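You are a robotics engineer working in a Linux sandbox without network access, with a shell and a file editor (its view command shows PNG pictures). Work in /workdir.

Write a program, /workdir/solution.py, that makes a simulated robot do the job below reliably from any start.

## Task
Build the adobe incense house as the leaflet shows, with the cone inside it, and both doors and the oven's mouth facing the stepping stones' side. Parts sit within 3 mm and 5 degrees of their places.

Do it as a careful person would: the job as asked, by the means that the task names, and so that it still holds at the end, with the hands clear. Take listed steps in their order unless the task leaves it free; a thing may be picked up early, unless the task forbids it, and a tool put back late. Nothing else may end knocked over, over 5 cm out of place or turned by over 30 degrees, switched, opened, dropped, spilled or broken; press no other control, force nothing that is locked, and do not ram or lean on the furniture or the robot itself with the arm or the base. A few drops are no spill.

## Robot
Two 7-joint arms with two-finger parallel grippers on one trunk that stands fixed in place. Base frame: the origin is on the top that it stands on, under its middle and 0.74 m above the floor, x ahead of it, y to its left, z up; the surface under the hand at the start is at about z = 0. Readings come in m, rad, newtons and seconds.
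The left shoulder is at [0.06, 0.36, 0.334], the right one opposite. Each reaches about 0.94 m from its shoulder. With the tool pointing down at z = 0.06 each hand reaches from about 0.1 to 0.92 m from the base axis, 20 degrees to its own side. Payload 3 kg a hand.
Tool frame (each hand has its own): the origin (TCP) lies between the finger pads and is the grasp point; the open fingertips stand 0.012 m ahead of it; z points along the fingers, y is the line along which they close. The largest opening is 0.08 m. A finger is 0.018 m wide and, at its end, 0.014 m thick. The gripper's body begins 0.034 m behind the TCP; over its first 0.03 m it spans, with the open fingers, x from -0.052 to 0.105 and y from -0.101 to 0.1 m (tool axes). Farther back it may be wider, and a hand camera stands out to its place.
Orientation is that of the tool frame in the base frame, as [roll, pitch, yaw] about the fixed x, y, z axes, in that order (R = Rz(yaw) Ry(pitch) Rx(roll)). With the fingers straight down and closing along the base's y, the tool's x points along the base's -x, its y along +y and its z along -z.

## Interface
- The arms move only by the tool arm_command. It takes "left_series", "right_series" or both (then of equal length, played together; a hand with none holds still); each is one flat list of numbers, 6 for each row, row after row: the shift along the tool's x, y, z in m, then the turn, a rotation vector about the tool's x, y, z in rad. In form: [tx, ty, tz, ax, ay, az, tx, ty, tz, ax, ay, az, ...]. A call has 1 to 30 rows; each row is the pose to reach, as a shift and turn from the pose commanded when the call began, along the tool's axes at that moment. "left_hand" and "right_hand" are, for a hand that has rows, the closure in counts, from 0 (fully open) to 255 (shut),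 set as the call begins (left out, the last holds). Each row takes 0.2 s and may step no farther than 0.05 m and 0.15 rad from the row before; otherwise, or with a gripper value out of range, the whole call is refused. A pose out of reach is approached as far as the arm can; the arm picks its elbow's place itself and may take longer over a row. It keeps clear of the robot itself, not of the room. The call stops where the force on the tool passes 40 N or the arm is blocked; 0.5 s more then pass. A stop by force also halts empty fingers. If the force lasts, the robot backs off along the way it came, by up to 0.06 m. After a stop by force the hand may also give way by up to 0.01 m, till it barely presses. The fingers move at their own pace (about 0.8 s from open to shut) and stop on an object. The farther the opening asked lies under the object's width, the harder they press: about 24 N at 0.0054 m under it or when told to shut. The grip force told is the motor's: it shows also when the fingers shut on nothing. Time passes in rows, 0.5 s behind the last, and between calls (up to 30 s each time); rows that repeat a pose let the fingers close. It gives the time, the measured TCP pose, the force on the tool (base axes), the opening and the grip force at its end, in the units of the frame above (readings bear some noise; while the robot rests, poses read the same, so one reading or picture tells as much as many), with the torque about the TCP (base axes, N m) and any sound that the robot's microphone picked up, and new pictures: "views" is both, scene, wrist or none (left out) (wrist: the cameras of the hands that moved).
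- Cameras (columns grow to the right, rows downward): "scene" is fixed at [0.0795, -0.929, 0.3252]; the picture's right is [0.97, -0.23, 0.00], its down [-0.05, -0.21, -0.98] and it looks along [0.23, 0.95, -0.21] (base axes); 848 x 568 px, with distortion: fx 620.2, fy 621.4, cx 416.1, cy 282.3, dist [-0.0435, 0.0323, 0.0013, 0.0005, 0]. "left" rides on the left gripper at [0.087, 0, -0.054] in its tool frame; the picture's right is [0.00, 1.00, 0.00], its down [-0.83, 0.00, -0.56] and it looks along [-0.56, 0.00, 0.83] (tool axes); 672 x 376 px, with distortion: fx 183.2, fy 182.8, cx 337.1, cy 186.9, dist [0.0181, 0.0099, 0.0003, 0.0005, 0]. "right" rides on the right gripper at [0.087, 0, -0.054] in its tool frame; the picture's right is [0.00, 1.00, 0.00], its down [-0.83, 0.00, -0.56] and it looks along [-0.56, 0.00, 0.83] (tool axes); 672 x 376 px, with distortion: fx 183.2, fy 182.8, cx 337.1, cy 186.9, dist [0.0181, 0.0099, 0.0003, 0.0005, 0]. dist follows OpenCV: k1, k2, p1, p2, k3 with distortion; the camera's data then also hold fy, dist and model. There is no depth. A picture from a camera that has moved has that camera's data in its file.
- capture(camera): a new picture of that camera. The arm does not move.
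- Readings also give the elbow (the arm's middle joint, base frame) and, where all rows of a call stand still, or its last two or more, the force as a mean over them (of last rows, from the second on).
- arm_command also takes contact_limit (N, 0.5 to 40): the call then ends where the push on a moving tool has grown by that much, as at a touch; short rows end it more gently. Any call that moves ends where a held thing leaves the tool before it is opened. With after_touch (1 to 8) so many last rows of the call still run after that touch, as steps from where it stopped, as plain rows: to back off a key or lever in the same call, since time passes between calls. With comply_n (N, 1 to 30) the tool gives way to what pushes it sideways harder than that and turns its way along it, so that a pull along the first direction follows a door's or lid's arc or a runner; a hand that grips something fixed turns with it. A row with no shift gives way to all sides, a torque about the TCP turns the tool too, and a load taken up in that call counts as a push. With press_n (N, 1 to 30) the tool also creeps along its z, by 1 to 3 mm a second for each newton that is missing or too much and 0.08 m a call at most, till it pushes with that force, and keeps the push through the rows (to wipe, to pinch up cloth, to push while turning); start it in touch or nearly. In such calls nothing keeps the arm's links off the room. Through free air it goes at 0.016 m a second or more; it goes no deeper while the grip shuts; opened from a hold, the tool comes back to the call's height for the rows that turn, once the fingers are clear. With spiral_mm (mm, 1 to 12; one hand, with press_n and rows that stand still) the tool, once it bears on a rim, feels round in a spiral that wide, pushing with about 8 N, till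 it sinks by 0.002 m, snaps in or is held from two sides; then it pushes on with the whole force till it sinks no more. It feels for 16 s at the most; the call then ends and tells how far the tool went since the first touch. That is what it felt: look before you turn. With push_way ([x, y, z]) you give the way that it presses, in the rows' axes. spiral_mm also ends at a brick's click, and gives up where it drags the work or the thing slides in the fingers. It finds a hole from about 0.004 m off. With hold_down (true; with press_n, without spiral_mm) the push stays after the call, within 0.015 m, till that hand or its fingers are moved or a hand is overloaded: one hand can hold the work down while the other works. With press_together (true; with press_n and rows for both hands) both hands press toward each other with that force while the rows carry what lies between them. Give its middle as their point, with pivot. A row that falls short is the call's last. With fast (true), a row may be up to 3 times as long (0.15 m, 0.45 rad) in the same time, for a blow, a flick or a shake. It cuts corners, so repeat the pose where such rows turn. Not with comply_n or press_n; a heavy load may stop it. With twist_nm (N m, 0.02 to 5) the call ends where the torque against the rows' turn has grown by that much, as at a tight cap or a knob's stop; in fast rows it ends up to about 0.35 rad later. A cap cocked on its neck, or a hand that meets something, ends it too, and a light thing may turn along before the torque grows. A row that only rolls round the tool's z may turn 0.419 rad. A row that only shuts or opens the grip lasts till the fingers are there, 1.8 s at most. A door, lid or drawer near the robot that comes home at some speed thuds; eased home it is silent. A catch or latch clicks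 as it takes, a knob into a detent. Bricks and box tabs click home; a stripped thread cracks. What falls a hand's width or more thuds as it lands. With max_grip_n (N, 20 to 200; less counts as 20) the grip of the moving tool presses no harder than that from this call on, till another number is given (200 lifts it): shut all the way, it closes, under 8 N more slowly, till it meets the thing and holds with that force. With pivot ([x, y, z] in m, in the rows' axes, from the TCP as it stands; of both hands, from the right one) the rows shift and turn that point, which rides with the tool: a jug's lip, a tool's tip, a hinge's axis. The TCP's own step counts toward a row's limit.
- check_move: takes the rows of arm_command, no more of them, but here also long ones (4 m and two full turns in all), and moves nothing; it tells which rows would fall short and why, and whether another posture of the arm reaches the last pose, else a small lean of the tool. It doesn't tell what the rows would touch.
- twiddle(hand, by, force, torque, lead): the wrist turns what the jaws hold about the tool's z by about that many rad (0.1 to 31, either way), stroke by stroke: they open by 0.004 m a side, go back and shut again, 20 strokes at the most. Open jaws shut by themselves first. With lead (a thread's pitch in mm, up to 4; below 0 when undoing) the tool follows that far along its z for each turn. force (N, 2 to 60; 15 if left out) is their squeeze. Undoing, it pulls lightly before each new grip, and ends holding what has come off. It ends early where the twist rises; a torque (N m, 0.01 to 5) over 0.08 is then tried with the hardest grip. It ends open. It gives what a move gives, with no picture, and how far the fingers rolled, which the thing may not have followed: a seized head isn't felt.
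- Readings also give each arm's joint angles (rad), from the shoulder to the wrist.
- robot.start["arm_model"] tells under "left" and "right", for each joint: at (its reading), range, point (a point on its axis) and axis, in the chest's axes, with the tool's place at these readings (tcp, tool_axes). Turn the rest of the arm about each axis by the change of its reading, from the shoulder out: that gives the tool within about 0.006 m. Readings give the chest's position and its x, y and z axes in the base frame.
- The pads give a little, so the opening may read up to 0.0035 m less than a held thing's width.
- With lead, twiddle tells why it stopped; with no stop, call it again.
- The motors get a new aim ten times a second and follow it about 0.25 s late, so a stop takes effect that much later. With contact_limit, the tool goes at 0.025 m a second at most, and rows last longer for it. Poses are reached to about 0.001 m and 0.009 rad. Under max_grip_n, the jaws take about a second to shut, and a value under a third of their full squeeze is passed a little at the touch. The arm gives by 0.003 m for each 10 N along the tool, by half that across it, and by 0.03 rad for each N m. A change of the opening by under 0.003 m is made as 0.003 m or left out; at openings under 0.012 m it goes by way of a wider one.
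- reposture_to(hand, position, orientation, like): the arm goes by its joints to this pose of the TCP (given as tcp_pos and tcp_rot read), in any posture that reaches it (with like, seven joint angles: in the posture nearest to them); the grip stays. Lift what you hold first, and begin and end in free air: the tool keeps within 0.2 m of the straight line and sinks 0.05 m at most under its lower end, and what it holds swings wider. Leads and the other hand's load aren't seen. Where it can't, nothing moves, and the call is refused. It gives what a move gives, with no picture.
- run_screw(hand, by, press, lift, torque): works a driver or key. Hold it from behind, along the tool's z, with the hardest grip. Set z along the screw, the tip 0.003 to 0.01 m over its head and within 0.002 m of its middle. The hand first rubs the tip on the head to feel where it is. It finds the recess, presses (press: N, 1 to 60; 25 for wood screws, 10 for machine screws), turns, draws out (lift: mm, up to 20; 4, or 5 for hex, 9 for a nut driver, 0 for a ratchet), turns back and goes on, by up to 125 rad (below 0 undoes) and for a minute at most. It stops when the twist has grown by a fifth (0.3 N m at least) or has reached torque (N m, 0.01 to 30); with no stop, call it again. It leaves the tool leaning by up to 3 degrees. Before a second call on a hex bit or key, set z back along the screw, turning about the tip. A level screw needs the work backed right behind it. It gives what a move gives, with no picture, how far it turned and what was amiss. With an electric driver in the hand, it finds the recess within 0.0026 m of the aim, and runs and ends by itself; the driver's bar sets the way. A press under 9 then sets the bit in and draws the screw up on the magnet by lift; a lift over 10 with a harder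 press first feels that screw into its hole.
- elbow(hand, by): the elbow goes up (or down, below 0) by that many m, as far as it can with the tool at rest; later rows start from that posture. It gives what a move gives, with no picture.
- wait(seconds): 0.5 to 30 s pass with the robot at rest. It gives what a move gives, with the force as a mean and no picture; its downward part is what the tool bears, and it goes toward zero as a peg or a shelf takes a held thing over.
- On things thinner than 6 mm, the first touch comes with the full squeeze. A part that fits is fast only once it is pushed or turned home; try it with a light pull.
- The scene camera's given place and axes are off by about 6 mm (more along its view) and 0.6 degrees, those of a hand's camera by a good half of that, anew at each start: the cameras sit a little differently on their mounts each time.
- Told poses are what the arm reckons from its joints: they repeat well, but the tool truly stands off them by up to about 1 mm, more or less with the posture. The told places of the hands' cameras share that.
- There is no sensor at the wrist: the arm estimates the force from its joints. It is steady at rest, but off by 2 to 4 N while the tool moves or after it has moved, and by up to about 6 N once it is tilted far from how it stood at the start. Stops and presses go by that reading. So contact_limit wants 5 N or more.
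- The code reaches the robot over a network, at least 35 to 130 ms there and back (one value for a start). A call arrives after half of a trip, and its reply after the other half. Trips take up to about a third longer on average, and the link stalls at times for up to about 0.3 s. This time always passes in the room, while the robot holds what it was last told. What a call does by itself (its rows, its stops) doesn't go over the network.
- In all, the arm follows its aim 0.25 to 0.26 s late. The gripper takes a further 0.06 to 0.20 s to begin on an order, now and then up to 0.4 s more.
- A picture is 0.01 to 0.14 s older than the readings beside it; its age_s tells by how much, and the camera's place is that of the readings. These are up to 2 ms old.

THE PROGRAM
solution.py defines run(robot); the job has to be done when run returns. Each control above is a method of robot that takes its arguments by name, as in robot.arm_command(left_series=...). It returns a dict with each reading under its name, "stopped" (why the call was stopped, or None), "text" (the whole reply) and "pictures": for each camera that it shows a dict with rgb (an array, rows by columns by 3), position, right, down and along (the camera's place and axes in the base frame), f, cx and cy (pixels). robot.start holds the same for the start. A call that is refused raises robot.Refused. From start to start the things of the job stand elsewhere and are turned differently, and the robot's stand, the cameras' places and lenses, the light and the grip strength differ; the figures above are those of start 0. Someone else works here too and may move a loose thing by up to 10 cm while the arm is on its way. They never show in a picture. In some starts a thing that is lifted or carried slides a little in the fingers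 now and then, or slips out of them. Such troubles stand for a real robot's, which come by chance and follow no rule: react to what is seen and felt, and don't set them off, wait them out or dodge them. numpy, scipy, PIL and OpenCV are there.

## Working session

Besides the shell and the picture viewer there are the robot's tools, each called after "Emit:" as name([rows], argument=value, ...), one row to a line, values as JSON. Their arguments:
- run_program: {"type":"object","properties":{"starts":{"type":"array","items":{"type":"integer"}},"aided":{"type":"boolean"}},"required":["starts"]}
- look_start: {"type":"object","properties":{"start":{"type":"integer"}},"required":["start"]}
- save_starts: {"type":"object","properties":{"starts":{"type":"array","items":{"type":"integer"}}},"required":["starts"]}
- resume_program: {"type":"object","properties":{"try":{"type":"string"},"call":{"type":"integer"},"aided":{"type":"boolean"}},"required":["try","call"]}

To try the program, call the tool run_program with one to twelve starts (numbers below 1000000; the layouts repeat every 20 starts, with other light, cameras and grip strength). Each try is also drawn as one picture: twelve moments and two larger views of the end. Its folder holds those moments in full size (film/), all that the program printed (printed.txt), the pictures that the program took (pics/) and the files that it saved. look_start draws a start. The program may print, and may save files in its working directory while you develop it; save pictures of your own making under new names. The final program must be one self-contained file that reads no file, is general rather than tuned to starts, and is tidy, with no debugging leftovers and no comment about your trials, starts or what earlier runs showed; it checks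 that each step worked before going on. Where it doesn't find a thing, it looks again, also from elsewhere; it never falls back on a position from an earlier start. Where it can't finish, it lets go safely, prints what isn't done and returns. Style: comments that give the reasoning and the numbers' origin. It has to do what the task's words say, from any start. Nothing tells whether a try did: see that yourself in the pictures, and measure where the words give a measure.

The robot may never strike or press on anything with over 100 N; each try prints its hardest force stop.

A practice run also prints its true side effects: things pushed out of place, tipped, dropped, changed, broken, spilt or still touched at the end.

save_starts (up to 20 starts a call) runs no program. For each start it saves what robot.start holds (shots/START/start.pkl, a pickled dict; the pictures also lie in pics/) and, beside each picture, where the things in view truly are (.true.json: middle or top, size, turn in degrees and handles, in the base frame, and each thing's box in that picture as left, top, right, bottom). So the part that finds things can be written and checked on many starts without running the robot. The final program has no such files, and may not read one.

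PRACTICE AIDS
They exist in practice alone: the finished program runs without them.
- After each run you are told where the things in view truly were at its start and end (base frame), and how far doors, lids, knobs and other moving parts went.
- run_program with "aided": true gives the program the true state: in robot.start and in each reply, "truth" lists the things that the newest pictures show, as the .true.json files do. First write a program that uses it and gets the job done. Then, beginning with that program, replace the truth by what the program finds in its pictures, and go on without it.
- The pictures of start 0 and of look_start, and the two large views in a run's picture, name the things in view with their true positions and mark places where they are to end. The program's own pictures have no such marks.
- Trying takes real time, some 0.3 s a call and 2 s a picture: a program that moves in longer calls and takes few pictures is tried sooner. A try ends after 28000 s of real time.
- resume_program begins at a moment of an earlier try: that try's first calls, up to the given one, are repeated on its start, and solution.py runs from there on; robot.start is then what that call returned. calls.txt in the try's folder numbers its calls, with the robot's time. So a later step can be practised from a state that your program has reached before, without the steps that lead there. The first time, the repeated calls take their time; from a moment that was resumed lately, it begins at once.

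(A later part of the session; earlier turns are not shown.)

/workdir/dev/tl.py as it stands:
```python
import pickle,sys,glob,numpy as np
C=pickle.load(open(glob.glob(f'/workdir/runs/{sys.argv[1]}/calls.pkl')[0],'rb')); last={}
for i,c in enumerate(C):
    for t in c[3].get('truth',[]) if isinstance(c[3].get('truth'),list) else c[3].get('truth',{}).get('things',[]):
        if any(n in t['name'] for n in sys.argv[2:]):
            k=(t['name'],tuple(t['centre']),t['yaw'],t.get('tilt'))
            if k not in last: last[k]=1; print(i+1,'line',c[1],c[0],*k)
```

```bash
cd /workdir; cat dev/err.py; python3 dev/err.py '025*'
```

```text
# estimate minus truth of the held part against the plinth, at each 'house' record; in the hand's heading frame (x along heading)
exec(open('/workdir/dev/dl.py').read())
NAME={v[0]:k for k,v in KIND.items()}
rows=[]
for d in sys.argv[1:]:
  for f in sorted(glob.glob(f'/workdir/runs/{d}/calls.pkl')):
    C=pickle.load(open(f,'rb')); VIEWS,R,M=pickle.load(open(f.replace('calls','rec'),'rb'))
    caps=[c for c in C if c[0]=='capture']; seen=set()
    for tag,n,items,_ in R:
        h,r=VIEWS[n]
        if tag!='house' or r[h+'_grip_force']<5: continue
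        T=caps[n][3]['truth']; T=T if isinstance(T,list) else T['things']
        tool=tool_pose(r,h); P=[a for k,a,b in items if k=='plinth'][0]
        k,at=min([(k,a) for k,a,b in items if b is None and k in HOLDS],key=lambda x:np.linalg.norm(apply(x[1],SHAPES[x[0]].centre)-tool[:3,3]))
        t=[t for t in T if t['name']==NAME[k]]; tp=[t for t in T if 'plinth' in t['name']]
        if not t or not tp: continue
        t=min(t,key=lambda t:np.linalg.norm(np.array(t['centre'])-tool[:3,3]))
        e=(apply(at,SHAPES[k].centre)-apply(P,(0,0,0.007)))-(np.array(t['centre'])-tp[0]['centre']); ep=apply(P,(0,0,0.007))-tp[0]['centre']
        s=stance_of(tool,0); Rm=flat_pose(0,0,-s[3])[:3,:3]
        key=(k,round(s[0],2),round(s[1],2))
        if key in seen and not os.environ.get('ALL'): continue
        seen.add(key)
        print(f.split('/')[-2],f'#{n:<4}{k:11}{h:6} pitch {s[4]/DEG:4.0f} err',Rm@e*1000,'plinth',Rm@ep*1000,f"tilt {tilt_of(at)/DEG:.0f}/{t['tilt']}")
025_start105 #22  holder     right  pitch   -0 err [ 0.4 -0.7  1.1] plinth [-0.7  0.3  0.1] tilt 0/0
025_start105 #29  cone       left   pitch   -0 err [-0.4  0.3  0.0] plinth [ 0.2  0.2  0.3] tilt 0/0
025_start105 #36  door wall  right  pitch   12 err [ 0.3  0.7  0.4] plinth [-1.1 -0.1 -0.2] tilt 0/0
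025_start105 #43  plain wall right  pitch    0 err [ 0.3  0.3  0.3] plinth [-1.1 -0.1 -0.5] tilt 0/1
025_start105 #50  short wall right  pitch   -0 err [-0.7 -0.7 -0.4] plinth [-0.1  1.0 -0.3] tilt 0/0
025_start105 #59  short wall right  pitch    0 err [-0.5 -1.0  1.0] plinth [ 0.5  1.0 -0.6] tilt 1/0
025_start105 #68  beam       left   pitch    0 err [ 0.6 -0.3  0.5] plinth [-0.1  0.6 -0.0] tilt 0/0
025_start105 #75  beam       left   pitch   -0 err [ 0.4 -0.7  0.9] plinth [-0.1  0.4 -0.2] tilt 0/0
025_start105 #82  beam       left   pitch    0 err [ 0.4 -1.3  1.2] plinth [ 0.1  0.7  0.0] tilt 0/1
025_start105 #90  roof       right  pitch    0 err [-0.3 -1.1 -0.5] plinth [ 0.0  1.3 -0.0] tilt 0/0
025_start105 #97  room       left   pitch   -0 err [-0.7 -0.6  1.8] plinth [ 1.0  0.3  0.5] tilt 0/0
025_start105 #104 chimney    right  pitch   -0 err [ 0.3 -0.6  0.1] plinth [-1.1  0.5 -0.2] tilt 0/0
025_start105 #113 oven       left   pitch  -24 err [-0.2 -0.2  0.8] plinth [ 0.8  0.2  0.2] tilt 0/0
025_start105 #120 cactus     left   pitch   -6 err [-1.0  0.6  0.9] plinth [ 0.7 -0.1  0.1] tilt 0/0
025_start105 #121 cactus     left   pitch   -6 err [-0.4  0.1  0.0] plinth [ 0.6 -0.3  0.2] tilt 0/0
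025_start110 #22  holder     left   pitch   12 err [ 0.5 -0.6  0.2] plinth [ 0.4  0.5  0.2] tilt 0/0
025_start110 #23  holder     left   pitch   12 err [ 0.2 -0.5  0.2] plinth [ 0.4  0.7  0.2] tilt 0/0
025_start110 #29  cone       right  pitch   -0 err [-0.2 -0.7  0.4] plinth [-0.8 -0.4  0.1] tilt 0/0
025_start110 #36  door wall  right  pitch   -0 err [ 0.5  0.1  0.2] plinth [-0.9  0.0  0.2] tilt 0/0
025_start110 #43  plain wall right  pitch    0 err [ 0.6 -1.0  0.4] plinth [-1.0  0.4  0.1] tilt 0/0
025_start110 #50  short wall right  pitch   -0 err [ 0.6  0.6  1.2] plinth [ 0.3 -1.4 -0.4] tilt 0/0
025_start110 #59  short wall left   pitch   -0 err [-0.6 -0.0  0.2] plinth [ 0.8 -0.1 -0.3] tilt 0/0
025_start110 #60  short wall left   pitch   -0 err [-0.2 -0.1  0.1] plinth [ 0.8  0.1 -0.2] tilt 0/0
025_start110 #68  beam       right  pitch   -0 err [ 0.6  0.3  2.1] plinth [-0.4 -1.2 -0.0] tilt 0/2
025_start110 #69  beam       right  pitch    0 err [ 1.0  0.7  2.5] plinth [-0.3 -1.3 -0.0] tilt 0/2
025_start110 #75  beam       left   pitch   -0 err [-0.8 -0.5  0.0] plinth [ 0.9 -0.2 -0.2] tilt 0/0
025_start110 #76  beam       left   pitch   -0 err [-0.6 -0.2 -0.3] plinth [ 0.7 -0.2  0.2] tilt 0/0
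025_start110 #82  beam       right  pitch    0 err [ 0.6  0.8  1.7] plinth [-0.1 -1.1 -0.1] tilt 0/1
025_start110 #89  roof       right  pitch   -0 err [-1.3 -0.1  1.3] plinth [ 0.2  0.8  0.0] tilt 0/0
025_start110 #117 room       right  pitch   -0 err [ 0.5 -0.2  0.8] plinth [-0.8  0.0 -0.1] tilt 0/1
025_start110 #124 chimney    right  pitch   -0 err [-0.1 -0.4  0.8] plinth [-0.8  0.6  0.3] tilt 0/0
025_start110 #133 oven       left   pitch  -18 err [-0.1  0.2  0.9] plinth [ 0.7 -0.3 -0.3] tilt 0/0
025_start110 #140 cactus     left   pitch   -6 err [ 0.3  0.3  0.9] plinth [ 0.2 -0.7 -0.1] tilt 0/0
025_start112 #22  holder     right  pitch   -0 err [ 0.4 -0.5 -0.1] plinth [-0.7  0.8 -0.2] tilt 0/0
025_start112 #29  cone       right  pitch   12 err [ 0.8  0.6  0.2] plinth [-0.6 -0.5 -0.3] tilt 0/0
025_start112 #38  door wall  left   pitch    0 err [-0.8  0.1  1.1] plinth [ 0.8 -0.4  0.1] tilt 0/0
025_start112 #46  plain wall right  pitch    0 err [ 1.0 -1.2  0.8] plinth [-1.1  1.4 -0.2] tilt 0/0
025_start112 #53  short wall left   pitch   -0 err [-0.4 -0.5  0.6] plinth [ 0.3  0.9  0.0] tilt 0/0
025_start112 #62  short wall left   pitch    0 err [-1.2 -0.3  0.9] plinth [ 1.0  0.7 -0.2] tilt 0/0
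025_start112 #71  beam       left   pitch   -0 err [ 1.0  0.4  0.0] plinth [-0.4 -0.5  0.2] tilt 0/0
025_start112 #78  beam       left   pitch    0 err [ 1.5 -0.1  0.1] plinth [-0.8 -0.6  0.4] tilt 0/0
025_start112 #79  beam       left   pitch    0 err [ 1.1  0.5 -0.3] plinth [-0.6 -0.6  0.3] tilt 1/1
025_start112 #85  beam       left   pitch   -0 err [-0.9 -0.4  0.8] plinth [ 0.6  1.0 -0.0] tilt 0/0
025_start112 #92  roof       right  pitch   -0 err [-0.7 -0.6  0.0] plinth [ 1.2  1.3  0.1] tilt 0/0
025_start112 #99  room       right  pitch   -0 err [-0.3  0.5  1.0] plinth [-0.8 -1.1 -0.2] tilt 0/0
025_start112 #106 chimney    right  pitch   -6 err [ 0.8 -1.0 -0.2] plinth [-1.2  1.2 -0.1] tilt 0/1
025_start112 #115 oven       left   pitch  -18 err [-1.1  0.7  1.0] plinth [ 1.2 -0.3  0.3] tilt 0/0
025_start112 #122 cactus     right  pitch    0 err [ 1.1 -1.3  0.9] plinth [-1.4  1.7 -0.0] tilt 0/1
025_start113 #22  holder     right  pitch   -0 err [ 0.3 -0.5 -0.0] plinth [-0.4 -0.2  0.3] tilt 0/0
025_start113 #23  holder     right  pitch   -0 err [ 0.7  0.4  0.5] plinth [-0.3 -0.3  0.3] tilt 0/0
025_start113 #29  cone       right  pitch   -0 err [ 0.1 -0.4 -0.3] plinth [-0.4 -0.2  0.5] tilt 0/0
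025_start113 #40  door wall  right  pitch   -0 err [ 0.1  0.3  0.0] plinth [-0.4 -0.3  0.4] tilt 0/1
025_start113 #47  plain wall right  pitch   -0 err [ 0.9 -0.3  0.4] plinth [-0.6  0.4  0.2] tilt 0/0
025_start113 #54  short wall right  pitch    0 err [ 0.5 -0.3 -0.1] plinth [-0.1  0.6  0.1] tilt 0/1
025_start113 #63  short wall left   pitch    0 err [-0.1 -0.2  0.7] plinth [ 0.7  0.9 -0.4] tilt 0/1
025_start113 #72  beam       left   pitch    0 err [-0.4 -0.7  1.1] plinth [ 0.3  1.2 -0.0] tilt 0/0
025_start113 #73  beam       left   pitch    0 err [ 0.2 -1.0  0.9] plinth [ 0.4  1.0 -0.1] tilt 0/0
025_start113 #101 beam       left   pitch   -0 err [-0.5  0.5 -0.3] plinth [-0.3 -0.9  0.0] tilt 0/0
025_start113 #108 beam       left   pitch   -0 err [ 0.4 -0.6  1.4] plinth [ 0.6  1.1 -0.1] tilt 0/90
025_start113 #115 roof       right  pitch   12 err [-0.1 -0.3  0.3] plinth [-0.1  0.9  0.3] tilt 0/0
025_start113 #141 roof       right  pitch   -0 err [ 0.2 -0.4 -1.2] plinth [-0.5 -0.0  0.4] tilt 0/2
025_start113 #151 room       left   pitch   -0 err [-0.1 -0.5  1.7] plinth [ 0.4  0.9  0.1] tilt 0/0
025_start113 #152 room       left   pitch   -0 err [ 0.5 -0.4  1.3] plinth [ 0.2  0.9  0.2] tilt 0/0
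025_start113 #165 chimney    right  pitch    0 err [ 1.0 -0.5 -0.1] plinth [-0.3  0.1  0.5] tilt 0/0
025_start113 #166 chimney    right  pitch   -0 err [ 0.4 -0.4 -0.2] plinth [-0.5 -0.1  0.6] tilt 0/0
025_start113 #188 oven       left   pitch  -18 err [-0.6 -0.3  0.3] plinth [ 0.7 -0.5  0.4] tilt 0/0
025_start113 #197 cactus     right  pitch   -6 err [ 0.0 -0.6  1.1] plinth [ 0.2  0.0 -0.1] tilt 0/0
025_start116 #22  holder     right  pitch    0 err [-0.2 -0.7  0.6] plinth [-0.1  0.7 -0.2] tilt 0/0
025_start116 #29  cone       right  pitch    0 err [-0.6  0.3  1.4] plinth [ 0.8  0.5 -0.2] tilt 0/0
025_start116 #36  door wall  left   pitch   -0 err [-0.5 -1.3  1.1] plinth [ 0.2  0.3  0.0] tilt 0/0
025_start116 #43  plain wall left   pitch   -0 err [ 0.2  0.6  1.0] plinth [ 0.1 -0.1  0.1] tilt 0/0
025_start116 #50  short wall left   pitch   -0 err [-0.3 -0.1  0.6] plinth [ 0.7  0.0  0.2] tilt 0/0
025_start116 #59  short wall left   pitch    0 err [-1.4 -0.3  0.5] plinth [ 1.2 -0.4 -0.3] tilt 0/0
025_start116 #68  beam       left   pitch    0 err [-1.1  0.5  2.0] plinth [ 0.9 -0.2 -0.0] tilt 0/1
025_start116 #75  beam       left   pitch    0 err [-0.4  0.3 -0.2] plinth [ 1.0 -0.2 -0.2] tilt 0/0
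025_start116 #82  beam       left   pitch   -0 err [-0.3 -0.1  0.3] plinth [ 0.9 -0.3 -0.1] tilt 0/0
025_start116 #90  roof       right  pitch   -0 err [ 0.5 -0.1  0.3] plinth [-0.4 -0.1 -0.3] tilt 0/0
025_start116 #97  room       right  pitch    0 err [ 0.1  0.5  0.9] plinth [ 0.3  0.1 -0.2] tilt 0/0
025_start116 #104 chimney    left   pitch    0 err [-0.6  1.2 -0.2] plinth [-0.1 -0.9  0.7] tilt 1/1
025_start116 #171 oven       right  pitch   -6 err [ 0.1 -0.1  1.3] plinth [-0.2  0.4 -0.5] tilt 0/0
025_start116 #178 cactus     right  pitch   -0 err [ 0.8  0.3  0.7] plinth [-0.1 -1.0 -0.2] tilt 0/0
025_start118 #22  holder     left   pitch    0 err [ 0.2  0.4  1.7] plinth [-0.6 -1.2  0.2] tilt 0/0
025_start118 #29  cone       right  pitch  -12 err [-0.0  0.1  0.3] plinth [-0.4 -0.2  0.3] tilt 0/0
025_start118 #36  door wall  left   pitch   -0 err [ 0.8  1.1 -0.1] plinth [-0.5 -1.0  0.0] tilt 0/0
025_start118 #43  plain wall left   pitch   -0 err [ 0.0  0.5 -0.4] plinth [-0.5 -1.1 -0.1] tilt 0/1
025_start118 #50  short wall left   pitch    0 err [-0.0 -0.3  0.3] plinth [-1.0  0.6 -0.1] tilt 0/0
025_start118 #59  short wall left   pitch    0 err [-0.3  0.1  0.2] plinth [-0.6  0.5 -0.4] tilt 0/0
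025_start118 #68  beam       left   pitch    0 err [ 0.9 -0.7  1.0] plinth [-1.1  0.4 -0.2] tilt 0/1
025_start118 #75  beam       left   pitch   -0 err [ 0.8 -0.2  0.2] plinth [-0.8 -0.1 -0.2] tilt 0/0
025_start118 #82  beam       left   pitch   -0 err [-0.1  0.6  0.4] plinth [ 1.0 -0.5 -0.2] tilt 1/1
025_start118 #89  roof       left   pitch   -0 err [ 0.9  0.5  0.3] plinth [-0.4 -1.0 -0.1] tilt 0/0
025_start118 #90  roof       left   pitch   -0 err [ 0.5  0.2  0.1] plinth [-0.4 -1.1 -0.0] tilt 0/0
025_start118 #96  room       left   pitch   -0 err [ 0.9  1.1  0.6] plinth [-0.3 -1.2  0.1] tilt 0/0
025_start118 #97  room       left   pitch   -0 err [ 1.0  1.5  0.2] plinth [-0.5 -1.1  0.3] tilt 0/0
025_start118 #104 chimney    right  pitch  -12 err [ 0.3  0.0  0.3] plinth [-0.4  0.3  0.2] tilt 0/0
025_start118 #113 oven       right  pitch   18 err [-0.8  1.1  0.5] plinth [ 0.2 -0.3  0.2] tilt 0/0
025_start118 #122 cactus     right  pitch   -6 err [-0.0 -1.1  0.5] plinth [-0.5  0.6 -0.0] tilt 1/1
025_start119 #40  holder     right  pitch   -0 err [-0.1 -0.0 -0.3] plinth [ 0.4  0.4  0.1] tilt 0/0
025_start119 #47  cone       right  pitch    0 err [ 0.0 -0.2  0.4] plinth [ 0.2  0.2  0.1] tilt 0/0
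025_start119 #54  door wall  right  pitch   -0 err [-0.2 -0.1  1.1] plinth [-0.0  0.3  0.0] tilt 0/0
025_start119 #61  plain wall right  pitch    0 err [-0.0 -0.5  0.4] plinth [ 0.2  0.2 -0.1] tilt 0/0
025_start119 #68  short wall left   pitch   -0 err [-0.6  0.5  1.0] plinth [ 0.2 -0.8 -0.4] tilt 0/0
025_start119 #77  short wall left   pitch    0 err [ 0.2  0.4  1.0] plinth [ 0.5  0.4  0.1] tilt 1/1
025_start119 #85  beam       left   pitch   -0 err [ 0.4  0.6  0.6] plinth [-0.3 -0.5  0.1] tilt 1/1
025_start119 #91  beam       left   pitch    0 err [ 0.7 -0.3 -0.0] plinth [-0.3 -0.3  0.2] tilt 0/0
025_start119 #98  beam       left   pitch    0 err [-0.1  0.2  0.6] plinth [ 0.5  0.4 -0.1] tilt 0/0
025_start119 #99  beam       left   pitch    0 err [ 0.5 -0.3  0.5] plinth [ 0.6  0.7  0.2] tilt 0/0
025_start119 #107 roof       left   pitch   -0 err [ 0.6  0.1  0.1] plinth [ 0.6  0.3  0.3] tilt 0/0
025_start119 #113 room       left   pitch   24 err [ 0.7  0.7 -0.7] plinth [-0.5  0.4  0.0] tilt 0/0
025_start119 #120 chimney    right  pitch    6 err [ 0.7 -0.6  0.6] plinth [ 0.1  0.2  0.0] tilt 0/1
025_start119 #129 oven       left   pitch  -19 err [-0.4  0.5  0.3] plinth [ 1.1 -0.5  0.1] tilt 1/1
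025_start119 #130 oven       left   pitch  -18 err [-0.2  0.4  1.1] plinth [ 0.7 -0.2  0.1] tilt 0/0
025_start119 #136 cactus     right  pitch    0 err [-0.6  0.0  0.9] plinth [ 0.9  0.1 -0.2] tilt 0/0
025_start122 #22  holder     right  pitch  -12 err [ 0.1 -0.3  0.1] plinth [-0.1  0.5  0.1] tilt 0/0
025_start122 #23  holder     right  pitch  -12 err [-0.1 -0.5  0.5] plinth [ 0.0  0.5  0.2] tilt 0/0
025_start122 #29  cone       left   pitch    0 err [-0.0 -0.5  0.4] plinth [ 0.3  0.2 -0.1] tilt 0/0
025_start122 #30  cone       left   pitch    0 err [ 0.2 -0.3  0.6] plinth [ 0.7  0.2 -0.0] tilt 0/0
025_start122 #36  door wall  left   pitch    1 err [-0.3 -0.7  0.4] plinth [ 0.3 -0.0  0.0] tilt 1/1
025_start122 #43  plain wall left   pitch    0 err [-0.9  0.9  1.0] plinth [ 0.4 -0.2 -0.6] tilt 0/0
025_start122 #50  short wall left   pitch    0 err [-0.7 -0.5  0.2] plinth [-0.5  0.1  0.0] tilt 0/1
025_start122 #59  short wall left   pitch    0 err [-0.5 -0.1  0.7] plinth [ 0.2 -0.2 -0.3] tilt 0/0
025_start122 #60  short wall left   pitch    0 err [-0.9  0.1  1.0] plinth [-0.1 -0.1 -0.2] tilt 0/0
025_start122 #67  beam       left   pitch    0 err [ 0.7 -0.4  0.0] plinth [ 0.3  0.1 -0.3] tilt 0/1
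025_start122 #73  beam       left   pitch   -0 err [ 1.2 -0.8  0.2] plinth [ 0.1  0.2  0.3] tilt 0/1
025_start122 #79  beam       right  pitch  -36 err [ 0.6 -0.3 -0.1] plinth [-0.8 -0.2 -0.2] tilt 0/0
025_start122 #108 roof       right  pitch  -18 err [ 1.1 -0.1  0.3] plinth [-0.7 -0.4 -0.1] tilt 0/0
025_start122 #109 roof       right  pitch  -18 err [ 0.9 -0.1  0.2] plinth [-0.6 -0.5 -0.2] tilt 0/0
025_start122 #135 room       left   pitch   -6 err [-0.0 -0.6  0.4] plinth [ 0.0 -0.1  0.6] tilt 0/0
025_start122 #136 room       left   pitch   -6 err [-0.2  0.2  0.8] plinth [ 0.3  0.2  0.3] tilt 0/0
025_start122 #142 chimney    right  pitch  -18 err [ 0.6 -0.1 -1.7] plinth [-0.1  0.5  0.3] tilt 0/2
025_start122 #167 oven       left   pitch    0 err [ 0.5  0.7  0.3] plinth [-0.5 -0.0  0.8] tilt 0/0
025_start122 #176 cactus     left   pitch   -6 err [ 0.5  0.7  0.1] plinth [-0.4  0.0  0.5] tilt 0/0
```

```bash
cd /workdir; for s in 116 110; do awk '/== dome oven/{c++} /== cactus/{exit} c>=1' runs/025_start$s/log.txt | grep -v -E 'shown|posture' | head -60 | cut -c1-190; python3 dev/tl.py 025_start$s oven; echo; done
```

```text
== dome oven 984.7
  heading oven 364 [392.7 107.7 0.7 0.0 -0.0 -66.3]
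  look plan right cost 6.4 [389.2 106.6 31.0 23.7 0.0 0.0]
     measure oven #107 | oven 60 0.90 [0.3 -0.1 0.0 -0.0 -0.0 -0.0]
       newest 60 0.88
     feel [0.3 0.6 0.6 0.1 -0.0 -0.1] False [-0.4, -1.0, 3.4] 0.0801
     measure oven #108 | oven 103 0.89 [0.0 0.3 0.0 0.0 -0.0 -0.0]
       newest 103 0.88
  heading oven 548 [392.6 107.6 0.4 0.0 -0.0 -66.6]
     measure oven #108 | oven 103 0.89 [0.4 0.1 0.1 0.0 -0.0 -0.1]
       newest 103 0.88
  plan oven left cost 4.4 [392.9 107.7 22.5 -66.7 -6.0 0.0] [312.3 -57.5 29.9 -1.1 -5.9 0.3] 6 4 0.18
     measure oven #109 | oven 54 1.00 [0.2 -1.5 -0.0 0.0 -0.0 0.0]
       newest 54 0.98
     measure oven #110 | oven 106 0.95 [-0.4 0.6 0.6 0.0 -0.0 0.0]
       newest 52 0.94
     feel [-0.3 -0.0 -0.5 0.1 -0.0 -0.3] False [0.0, 0.5, -0.3] 0.0618
     measure oven #111 | oven 201 0.87 [0.2 0.2 0.6 -0.0 0.0 -0.0]
       newest 94 0.77
     trim [0.1 -0.5 0.5 0.1 0.3 0.1]
   grip oven 0.0408 43.1 [0.3, -0.6, -0.7]
     held 0.83 [-0.3 0.0 -0.1 -0.0 -0.0 0.0]
      call 619 arm_command stopped in row 6 (left hand): the held thing left the tool; the commanded pose is now the measured one []
Looking again: the left arm stopped: stopped in row 6 (left hand): the held thing left the tool; the commanded pose is now the measured one.
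== dome oven 1053.3
The oven has slipped out of the fingers.
  search oven 0.59 [302.8 70.9 0.2 0.0 -0.0 3.4]
     spot oven 0.81 0.310 0.076
  look plan left cost 11.9 [296.3 85.8 131.1 -220.0 0.0 0.0]
  look plan left cost 10.1 [293.2 74.6 131.1 -180.0 0.0 0.0]
  look plan left cost 10.0 [302.8 60.8 131.1 -120.0 0.0 0.0]
  look plan left cost 10.0 [319.6 62.1 131.1 -60.0 0.0 0.0]
  look plan left cost 10.1 [326.8 77.4 131.1 -0.0 0.0 0.0]
  look plan left cost 12.1 [322.0 87.8 131.1 40.0 0.0 0.0]
     alikes oven 149/0.99/91 114/0.88/91 86/0.67/37 51/0.61/21 49/0.56/39 40/0.50/90 37/0.57/121 18/0.51/139
  identify [310.0 76.0 0.0 0.0 0.0 0.0] | oven 149 0.99 [283.7 64.8 22.1 96.5 65.3 111.2]
  registered oven [283.7 64.9 21.0 58.3 84.1 84.1] None False
== dome oven 1176.1
  plan oven left cost 15.9 [298.2 70.3 32.2 -159.5 27.0 0.0] [239.8 167.8 26.6 -91.1 -40.5 0.0] 6 4 0.18
     measure oven #131 | oven 53 0.92 [-0.3 0.2 -0.0 0.0 -0.0 -0.8]
       newest 53 0.92
     measure oven #132 | oven 108 0.95 [0.1 -0.5 0.4 -0.0 0.0 0.2]
       newest 55 0.96
     feel [-0.1 0.3 -0.4 -0.0 -0.2 -0.1] False [1.3, 1.3, 0.9] 0.0561
     measure oven #133 | oven 197 0.96 [0.3 0.6 1.0 0.0 -0.0 1.5]
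       newest 89 0.98
     trim [0.4 -0.2 0.3 -0.2 -0.2 -0.1]
   grip oven 0.0402 42.4 [0.3, 1.3, 0.9]
     held 0.99 [0.3 -0.1 0.2 0.0 0.0 -0.0]
      call 719 arm_command stopped in row 5 (left hand): the held thing left the tool; the commanded pose is now the measured one []
Looking again: the left arm stopped: stopped in row 5 (left hand): the held thing left the tool; the commanded pose is now the measured one.
== dome oven 1239.1
The oven has slipped out of the fingers.
  search oven 0.68 [293.2 65.5 0.4 0.0 0.0 1.5]
  look plan left cost 12.0 [279.4 75.2 131.1 -220.0 0.0 0.0]
  look plan left cost 10.2 [276.4 64.1 131.1 -180.0 0.0 0.0]
  look plan left cost 9.9 [286.0 50.2 131.1 -120.0 0.0 0.0]
  look plan left cost 10.0 [302.8 51.6 131.1 -60.0 0.0 0.0]
  look plan left cost 10.2 [310.0 66.8 131.1 -0.0 0.0 0.0]
  look plan left cost 12.4 [305.2 77.3 131.1 40.0 0.0 0.0]
1 line 0 arm_command dome oven (0.393, 0.107, 0.02) -67.0 0
618 line 397 arm_command dome oven (0.393, 0.107, 0.032) -67.0 0
619 line 397 arm_command dome oven (0.313, 0.073, 0.022) -67.0 116
620 line 401 arm_command dome oven (0.302, 0.072, 0.021) -69.0 92
719 line 449 arm_command dome oven (0.294, 0.068, 0.02) -65.0 103
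720 line 453 arm_command dome oven (0.294, 0.067, 0.02) -66.0 103
721 line 453 arm_command dome oven (0.295, 0.066, 0.019) -66.0 103
818 line 504 arm_command dome oven (0.295, 0.066, 0.02) -66.0 103
821 line 506 arm_command dome oven (0.294, 0.067, 0.032) -66.0 103
822 line 506 arm_command dome oven (0.294, 0.066, 0.105) -66.0 103
824 line 506 arm_command dome oven (0.404, -0.193, 0.178) -170.0 48
825 line 506 arm_command dome oven (0.42, -0.243, 0.142) 170.0 35
828 line 507 arm_command dome oven (0.42, -0.242, 0.041) 170.0 35
831 line 509 arm_command dome oven (0.42, -0.241, 0.027) 169.0 33
832 line 511 arm_command dome oven (0.42, -0.223, 0.02) 168.0 0
900 line 545 arm_command dome oven (0.42, -0.222, 0.02) 168.0 0
903 line 547 arm_command dome oven (0.42, -0.222, 0.032) 168.0 0
904 line 547 arm_command dome oven (0.42, -0.222, 0.107) 163.0 0
906 line 547 arm_command dome oven (0.348, -0.111, 0.178) 49.0 0
907 line 547 arm_command dome oven (0.313, -0.058, 0.135) -8.0 0
910 line 549 arm_command dome oven (0.313, -0.057, 0.135) -8.0 0
911 line 549 arm_command dome oven (0.313, -0.057, 0.037) -7.0 1
914 line 552 arm_command dome oven (0.313, -0.056, 0.038) -8.0 9
915 line 552 arm_command dome oven (0.313, -0.057, 0.036) -8.0 10
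916 line 553 arm_command dome oven (0.314, -0.057, 0.03) -8.0 10
917 line 556 arm_command dome oven (0.312, -0.057, 0.027) -8.0 0

== dome oven 1177.7
  heading oven 1 [383.9 -84.4 0.6 0.0 -0.0 96.0]
  look plan left cost 6.4 [387.5 -86.0 31.2 -174.0 0.0 0.0]
     measure oven #127 | oven 59 0.83 [-1.5 0.3 0.0 0.0 0.0 -0.0]
       newest 59 0.83
     feel [0.3 -0.1 -0.2 0.1 -0.1 0.1] False [-0.8, 1.2, -0.3] 0.0799
     measure oven #128 | oven 97 0.80 [-1.1 0.1 -0.1 0.0 -0.0 -0.0]
       newest 97 0.79
  heading oven 66 [383.5 -84.0 0.9 0.0 -0.0 43.5]
     measure oven #128 | oven 91 0.95 [-2.1 -0.0 -0.1 0.0 0.0 -0.9]
       newest 92 0.92
  plan oven left cost 5.7 [381.4 -84.0 23.7 -17.5 -18.0 0.0] [186.6 -55.9 31.1 -132.2 -18.1 -0.1] 7 4 0.18
     measure oven #129 | oven 50 1.00 [2.8 -0.5 0.0 -0.0 -0.0 -0.0]
       newest 50 1.00
     measure oven #130 | oven 105 0.97 [-0.5 0.2 0.4 -0.0 -0.0 -0.0]
       newest 54 0.93
     feel [0.3 -0.1 -0.4 -0.3 0.2 -0.2] False [-0.3, 0.3, 0.3] 0.0619
     measure oven #131 | oven 187 0.96 [0.1 -0.0 0.7 -0.0 -0.0 -0.0]
       newest 82 0.91
     trim [-0.2 -0.4 -0.7 -0.1 0.2 0.3]
   grip oven 0.0407 25.8 [-1.0, 0.2, -0.5]
     held 0.92 [-0.2 -0.1 0.0 0.0 -0.0 0.0]
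     track #133 0.95 0.95 
     house #133 | plinth 568 0.96 [-0.7 -0.5 -0.3 0.1 0.0 -0.2]
     feel [-0.3 -0.7 0.5 -0.0 0.2 -0.0] False [-0.3, 0.9, -0.9] 0.0401
     track #134 0.98 0.25 0.98 MOVED [-1.6 0.0 5.1 0.0 -0.0 -0.0]
     low #134
     trim [0.5 -0.2 0.4 -0.0 0.2 -0.0]
      call 734 arm_command stopped in row 14 (left hand): the force on the tool changed by as much as was asked; the commanded pose now lies on the row's line, as far along as the tool got [
     feel [-0.3 0.2 2.4 -0.0 0.2 -0.0] True [0.1, 1.2, 0.0] 0.0401
   lowered dome oven: 0.9 mm left (0, 0) 0.0
     house #135 | plinth 590 0.93 [-0.0 -0.1 0.0 0.0 0.1 0.0]
     seated #135 | oven 38 0.97 [0.1 -0.2 0.0 -0.0 -0.0 0.0]
   seated dome oven: 0.17 [-0.2 -0.4 -0.2 -0.1 -0.1 -0.0]
1 line 0 arm_command dome oven (0.384, -0.084, 0.02) 41.0 0
717 line 432 arm_command dome oven (0.383, -0.085, 0.02) 41.0 0
720 line 434 arm_command dome oven (0.383, -0.085, 0.032) 41.0 0
721 line 434 arm_command dome oven (0.383, -0.084, 0.106) 41.0 0
723 line 434 arm_command dome oven (0.187, -0.056, 0.177) -73.0 0
724 line 434 arm_command dome oven (0.187, -0.055, 0.135) -74.0 0
725 line 434 wait dome oven (0.187, -0.055, 0.135) -73.0 0
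727 line 436 arm_command dome oven (0.186, -0.055, 0.134) -73.0 1
728 line 436 arm_command dome oven (0.186, -0.056, 0.032) -76.0 1
731 line 439 arm_command dome oven (0.186, -0.055, 0.037) -76.0 1
732 line 439 arm_command dome oven (0.187, -0.055, 0.037) -76.0 0
733 line 439 arm_command dome oven (0.187, -0.055, 0.037) -76.0 1
734 line 440 arm_command dome oven (0.186, -0.055, 0.027) -76.0 0
```

```bash
cd /workdir; python3 dev/tl.py 025_start119 cactus; grep -n 'cactus' runs/025_start119/log.txt | cut -c1-150 | head -20; echo; awk '/== middle beam/{c++} /== chimney/{exit} c>=1' runs/025_start122/log.txt | grep -v -E 'shown|posture|newest|look plan' | cut -c1-210 | tail -n +16 | head -90
```

```text
1 line 0 arm_command clay cactus (0.456, 0.06, 0.034) 128.0 0
744 line 455 arm_command clay cactus (0.455, 0.059, 0.034) 131.0 0
747 line 457 arm_command clay cactus (0.456, 0.06, 0.046) 131.0 0
748 line 457 arm_command clay cactus (0.456, 0.059, 0.091) 131.0 0
750 line 457 arm_command clay cactus (0.35, -0.031, 0.148) -111.0 1
751 line 457 arm_command clay cactus (0.329, -0.049, 0.149) -87.0 0
754 line 459 arm_command clay cactus (0.329, -0.047, 0.149) -87.0 0
755 line 459 arm_command clay cactus (0.328, -0.048, 0.051) -87.0 0
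758 line 462 arm_command clay cactus (0.328, -0.048, 0.052) -87.0 0
759 line 462 arm_command clay cactus (0.33, -0.049, 0.052) -87.0 1
760 line 462 arm_command clay cactus (0.328, -0.049, 0.052) -87.0 0
761 line 463 arm_command clay cactus (0.329, -0.047, 0.041) -86.0 0
762 line 465 arm_command clay cactus (0.329, -0.048, 0.041) -86.0 0
15:  search cactus 0.95 [455.7 59.2 0.6 -0.0 -0.0 128.0]
196:     neighbour cactus 217 0.54
237:     neighbour cactus 251 0.59
267:     neighbour cactus 231 0.52
445:== cactus 1225.4
446:  heading cactus 18 [455.7 59.1 0.6 -0.0 0.0 128.7]
447:  plan cactus right cost 6.2 [455.7 59.1 72.6 -21.3 0.0 -0.0] [328.4 -48.9 78.9 119.9 0.0 0.0] 7 4 0.18
448:     measure cactus #132 | cactus 62 0.97 [0.4 0.3 -0.1 0.0 -0.0 -0.0]
450:     measure cactus #133 | cactus 129 0.97 [-0.4 0.3 0.4 0.0 -0.0 -0.0]
453:     measure cactus #134 | cactus 207 0.97 [0.0 0.0 0.4 0.0 -0.0 -0.0]
456:   grip cactus 0.01 25.5 [0.4, -0.5, 2.3]
465:   lowered cactus: 0.2 mm left (0, 0) 0.0
467:     seated #138 | cactus 50 0.96 [0.3 0.0 -0.0 0.1 0.2 0.0]
468:   seated cactus: 0.35 [-0.9 0.7 0.5 0.2 0.2 0.3]
482:     shown cactus 119 0.91
506:     shown cactus 194 0.77

     track #80 0.89 0.89 
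     house #80 | plinth 661 0.91 [-0.2 0.1 -0.0 -0.2 -0.2 -0.1]
     guides  | door wall 97 0.76 [-0.1 -0.0 -0.0 0.0 -0.0 0.0] | plain wall 78 0.86 [0.1 -0.2 -0.0 -0.0 0.0 -0.0]
     trim [-0.1 0.9 0.1 -0.2 0.1 -0.3]
     feel [0.3 0.1 1.2 0.1 0.4 0.1] False [-0.3, 0.9, 4.1] 0.0087
   lowered middle beam: -0.3 mm left (0, 0) 0.0
     house #81 | plinth 649 0.85 [0.2 0.1 -0.0 -0.1 -0.2 0.1]
     seated #81 | beam 79 0.80 [-0.4 0.2 -0.0 -0.0 0.1 0.3]
   seated middle beam: 0.29 [0.8 -0.2 -0.0 0.3 0.3 -179.8]
== flat roof 740.4
  heading roof 34 [358.4 -305.5 1.2 -0.0 -0.0 -97.6]
  plan roof left cost 3.7 [360.8 -287.6 23.7 -7.6 -0.0 -0.0] [225.1 -77.0 86.3 -2.1 -0.1 -0.2] 8 4 0.18
     measure roof #82 | roof 105 1.00 [1.3 0.1 -0.0 -0.0 0.0 0.4]
     measure roof #83 | roof 202 0.99 [-0.2 -0.1 0.4 -0.0 0.0 -0.2]
     feel [-0.3 0.1 -0.2 0.1 -0.1 0.3] False [-0.2, 0.4, 1.4] 0.0342
     measure roof #84 | roof 332 0.96 [-0.0 0.2 1.0 0.0 0.0 -0.1]
     trim [-0.2 -0.2 -0.6 0.2 0.0 0.3]
   grip roof 0.0174 30.8 [0.1, 0.4, 1.2]
     held 0.96 [-0.0 0.0 0.1 -0.0 0.0 0.0]
      call 483 arm_command stopped in row 4 (left hand): the held thing left the tool; the commanded pose is now the measured one []
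Looking again: the left arm stopped: stopped in row 4 (left hand): the held thing left the tool; the commanded pose is now the measured one.
== flat roof 772.6
The roof has slipped out of the fingers.
  search leaflet 0.92 [436.5 -775.6 0.0 0.0 0.0 -0.1]
  search roof 0.97 [360.9 -303.4 0.6 0.0 0.0 -97.0]
  confirm roof 611 0.93 [-0.9 -0.6 -1.0 -0.1 -0.0 0.2]
     alikes roof 297/0.93/0 296/0.93/0 296/0.93/0 239/0.90/0 239/0.89/0 238/0.89/0 238/0.89/0 230/0.91/180
  identify [360.9 -303.4 0.0 0.0 0.0 0.0] | roof 297 0.93 [361.2 -302.5 0.3 -0.1 -0.1 -96.8]
  heading roof 60 [361.2 -302.5 0.3 -0.0 -0.0 -96.9]
  registered roof [361.2 -302.5 0.3 -0.0 -0.0 -96.9] None False
== flat roof 904.9
  plan roof right cost 4.9 [363.3 -284.7 25.1 -6.9 -18.0 -0.0] [225.1 -77.1 88.8 -2.2 -18.0 -0.0] 5 4 0.18
     measure roof #104 | roof 100 0.99 [0.3 -0.4 0.1 -0.0 0.0 0.2]
     measure roof #105 | roof 202 0.96 [-0.2 0.2 0.5 0.0 0.0 -0.1]
     feel [0.1 -0.2 -0.3 -0.3 -0.1 0.0] False [0.5, -0.4, 1.3] 0.0336
     measure roof #106 | roof 341 0.96 [0.1 0.0 0.7 -0.0 0.0 -0.2]
     trim [-0.1 -0.2 -0.4 -0.1 -0.1 0.0]
   grip roof 0.0174 31.2 [0.5, -0.4, 1.4]
     held 0.97 [-0.3 -0.1 0.0 0.0 0.1 -0.0]
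     track #108 0.95 0.95 
     house #108 | plinth 366 0.93 [0.3 -0.1 -0.1 -0.1 -0.2 0.1]
     guides  | door wall 103 0.88 [-0.1 -0.0 -0.0 0.0 -0.0 0.1] | plain wall 0 0.00 [0.0 0.0 0.0 0.0 0.0 0.0] | short wall 12 0.92 [-0.0 0.1 -0.0 -0.0 -0.0 0.0] | short wall 6 1.00 [-0.1 0.0 0.0 -0.0 -0.0 0.0]
     feel [0.1 -0.5 0.2 0.0 -0.2 -0.1] False [-0.1, 0.2, 0.0] 0.0174
     track #109 0.99 0.99 
     house #109 | plinth 432 0.92 [0.1 0.1 -0.2 -0.1 -0.3 -0.0]
     guides  | door wall 136 0.87 [0.0 0.0 -0.0 0.0 -0.0 0.0] | plain wall 4 0.50 [-0.0 -0.0 -0.0 0.0 -0.0 -0.0] | short wall 23 0.96 [-0.0 -0.1 0.0 0.0 -0.0 -0.0] | short wall 22 1.00 [-0.0 -0.0 -0.0 0.0 -0.0 
     trim [0.3 -0.0 -0.3 0.2 0.3 0.1]
      call 596 arm_command stopped in row 17 (right hand): the force on the tool changed by as much as was asked; the commanded pose now lies on the row's line, as far along as the tool got []
     feel [0.0 0.7 2.6 -0.1 -0.0 0.2] True [-0.5, 0.0, 2.6] 0.0174
   lowered flat roof: 1.1 mm left (0, 0) 0.0
     house #110 | plinth 395 0.93 [0.0 -0.3 -0.1 0.0 -0.3 -0.0]
     seated #110 | roof 60 0.95 [0.5 0.4 0.0 0.2 -0.1 0.4]
   seated flat roof: 0.10 [0.1 0.3 -0.2 0.2 0.1 0.2]
== upper room 977.0
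  heading room 1004 [377.6 -70.1 0.2 -0.0 -0.0 -6.4]
  plan room left cost 1.8 [377.6 -70.1 34.6 -6.4 -6.0 -0.0] [225.5 -76.7 104.5 -92.2 -5.7 0.0] 7 4 0.18
     measure room #111 | room 67 1.00 [0.6 0.4 -0.0 -0.0 0.0 0.3]
     measure room #112 | room 126 1.00 [-0.6 0.0 0.6 -0.0 -0.0 -0.1]
      call 619 arm_command stopped in row 16 (left hand): the force on the tool changed by as much as was asked; the commanded pose now lies on the row's line, as far along as the tool got []
     feel [0.6 -0.6 10.6 0.1 0.3 -0.1] True [0.2, -1.1, 1.5] 0.0563
Looking again: the hand met something on its way down to the room.
== upper room 1001.0
  not where it was: room
  search room 0.82 [374.0 -129.0 0.4 -0.0 -0.0 0.9]
  confirm room 405 0.96 [3.9 10.5 -3.9 -0.2 -0.6 -1.5]
     alikes room 237/0.95/1 237/0.96/1 236/0.95/1 178/0.94/1 136/0.84/84 128/0.75/93 127/0.71/76 116/0.72/76
  identify [374.0 -129.5 0.0 0.0 0.0 0.0] | room 237 0.95 [374.3 -128.3 0.4 -0.2 -0.6 -0.7]
  heading room 135 [374.1 -128.3 0.3 -0.0 -0.0 -0.7]
  registered room [374.1 -128.3 0.3 -0.0 -0.0 -0.7] None False
== upper room 1125.5
  plan room left cost 2.1 [374.1 -128.3 34.7 -0.7 -6.0 -0.0] [225.5 -76.0 104.8 -92.2 -6.0 -0.0] 7 4 0.18
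     measure room #131 | room 66 1.00 [1.5 0.1 -0.0 -0.0 0.0 0.2]
     measure room #132 | room 126 1.00 [-0.6 -0.0 0.5 -0.0 -0.0 0.1]
     feel [-0.0 0.2 -0.1 0.0 0.3 0.1] False [-1.1, -1.5, 0.2] 0.0563
     measure room #133 | room 218 1.00 [0.1 0.0 0.9 -0.0 -0.0 0.0]
     trim [0.0 0.1 -0.3 0.0 0.3 0.1]
   grip room 0.0353 30.7 [-1.1, -1.3, 0.3]
     held 1.00 [-0.2 -0.0 -0.0 -0.0 -0.0 0.0]
     track #135 0.97 0.97 
     house #135 | plinth 295 0.86 [0.7 0.7 0.6 -0.1 -0.2 0.4]
     guides  | roof 7 1.00 [0.0 -0.1 -0.0 0.0 -0.0 0.0]
     feel [-0.0 0.1 -0.2 -0.3 0.1 -0.1] False [0.1, 0.9, -0.7] 0.0353
     track #136 1.00 1.00 
     house #136 | plinth 299 0.90 [0.3 0.3 0.3 -0.2 -0.4 0.2]
     guides  | roof 6 1.00 [-0.0 -0.1 0.0 -0.0 0.0 0.0]
     trim [-0.2 0.2 -0.3 0.0 -0.1 0.0]
      call 730 arm_command stopped in row 21 (left hand): the force on the tool changed by as much as was asked; the commanded pose now lies on the row's line, as far along as the tool got []
     feel [-0.2 -0.9 3.0 0.0 -0.1 0.2] True [-0.8, 0.0, 0.3] 0.0353
   lowered upper room: 1.5 mm left (0, 0) 0.0
     house #137 | plinth 378 0.85 [-0.7 0.1 0.4 -0.0 -0.0 -0.3]
```

```bash
cd /workdir; grep -n 'call [0-9]* ' runs/025_start122/log.txt | grep -v 'as much as was asked' | cut -c1-250; grep -i -n -E 'force|stop' runs/025_start122/calls.txt | cut -c1-200 | head -20; ls runs/025_start122; for s in 113 110; do grep -n -B12 -A26 'no longer in its place' runs/025_start$s/log.txt | grep -v -E 'posture|newest|look plan' | cut -c1-190; done
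```

```text
312:      call 483 arm_command stopped in row 4 (left hand): the held thing left the tool; the commanded pose is now the measured one []
491:      call 824 reposture_to stopped (left hand): the force on the tool passed its limit at 56 N (the readings are from after the stop); the commanded pose is now the measured one []
527:      call 874 reposture_to stopped (left hand): the force on the tool passed its limit at 40 N (the readings are from after the stop); the commanded pose is now the measured one []
538:      call 886 reposture_to stopped (left hand): the arm was blocked (hand on something outside); the commanded pose is now the measured one []
calls.pkl
calls.txt
film
film.png
log.txt
pics
printed.txt
rec.pkl
solution.py
350-     measure roof #111 | roof 117 0.99 [0.3 -0.4 0.2 0.0 -0.0 0.1]
352-     measure roof #112 | roof 218 0.97 [0.1 0.2 0.5 0.0 -0.0 -0.0]
354-     feel [0.1 -0.9 0.1 -0.3 0.3 -0.1] False [0.6, 0.8, 1.1] 0.0337
355-     measure roof #113 | roof 366 0.96 [-0.1 0.2 1.3 -0.0 -0.0 -0.1]
357-     trim [-0.2 -0.6 -0.0 -0.1 -0.0 0.1]
358-   grip roof 0.0173 27.1 [-0.9, 0.2, -0.2]
359-     held 0.96 [-0.2 -0.1 -0.0 0.0 -0.1 -0.0]
360-     track #115 0.91 0.91 
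361-     house #115 | plinth 544 0.87 [-0.2 0.9 0.3 -0.1 0.1 -0.1]
362:Looking again: the door wall is no longer in its place.
363-== flat roof 1018.0
364-     track #116 0.93 0.93 
365-     feel [-0.3 -0.2 0.3 -0.2 -0.0 0.2] False [0.1, 0.3, 1.2] 0.0173
366-     track #117 0.93 0.93 
367-      call 626 arm_command stopped in row 15 (right hand): the force on the tool changed by as much as was asked; the commanded pose now lies on the row's line, as far along as the tool 
368-     feel [-0.2 0.1 4.2 -0.2 0.1 -0.0] True [0.8, -0.2, 1.3] 0.0173
369-     measure roof #118 | roof 138 0.93 [-1.2 0.4 0.4 -0.0 -0.0 0.8]
374-     shown door wall 306 0.82
375-     shown plain wall 219 0.90
376-     shown short wall 105 0.87
377-     shown short wall 107 0.79
378-     shown beam 170 0.91
379-     shown beam 179 0.84
380-     shown beam 167 0.90
381-     shown holder 11 1.00
382-     shown cone 0 0.00
455-     feel [-1.0 0.6 0.1 0.3 -0.0 0.1] False [-0.1, 1.5, -0.1] 0.0331
456-     measure cactus #138 | cactus 229 0.97 [-0.1 -0.2 0.4 -0.0 -0.0 -0.0]
458-     trim [-0.3 -0.3 -0.2 0.3 -0.0 0.1]
459-   grip cactus 0.0113 26.1 [-0.3, 1.5, -0.1]
460-     held 1.00 [-0.2 0.1 0.2 -0.0 -0.1 -0.0]
461-     track #140 1.00 1.00 
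462-     house #140 | plinth 424 0.96 [0.0 0.2 -0.1 0.0 0.2 -0.1]
463-     feel [-0.3 -0.5 -0.3 0.2 0.2 0.2] False [0.0, 0.3, 0.6] 0.0113
464-     track #141 0.80 0.80 0.89 
465-     house #141 | plinth 537 0.70 [-0.1 0.1 -0.2 0.2 -0.0 0.1]
466:Looking again: the chimney is no longer in its place.
467-== cactus 1336.3
468-     track #142 0.98 0.98 
469-     feel [-0.6 -0.1 -0.8 0.0 -0.0 0.2] False [0.4, 0.5, -0.7] 0.0113
470-     track #143 0.97 0.97 
471-      call 782 arm_command stopped in row 16 (left hand): the force on the tool changed by as much as was asked; the commanded pose now lies on the row's line, as far along as the tool g
472-     feel [0.3 -0.4 3.4 -0.1 -0.3 -0.3] True [0.3, 0.9, 0.6] 0.0113
473-     measure cactus #144 | cactus 71 0.93 [-0.0 -0.1 -0.0 -0.0 -0.0 0.0]
478-     shown door wall 169 0.92
479-     shown plain wall 236 0.86
480-     shown short wall 105 0.84
481-     shown short wall 74 0.85
482-     shown beam 62 0.98
483-     shown beam 57 0.95
484-     shown beam 58 0.69
485-     shown roof 44 0.89
486-     shown room 174 0.82
487-     shown oven 87 0.94
488-     shown holder 0 0.00
489-     shown chimney 144 0.94
490-     shown cone 0 0.00
```

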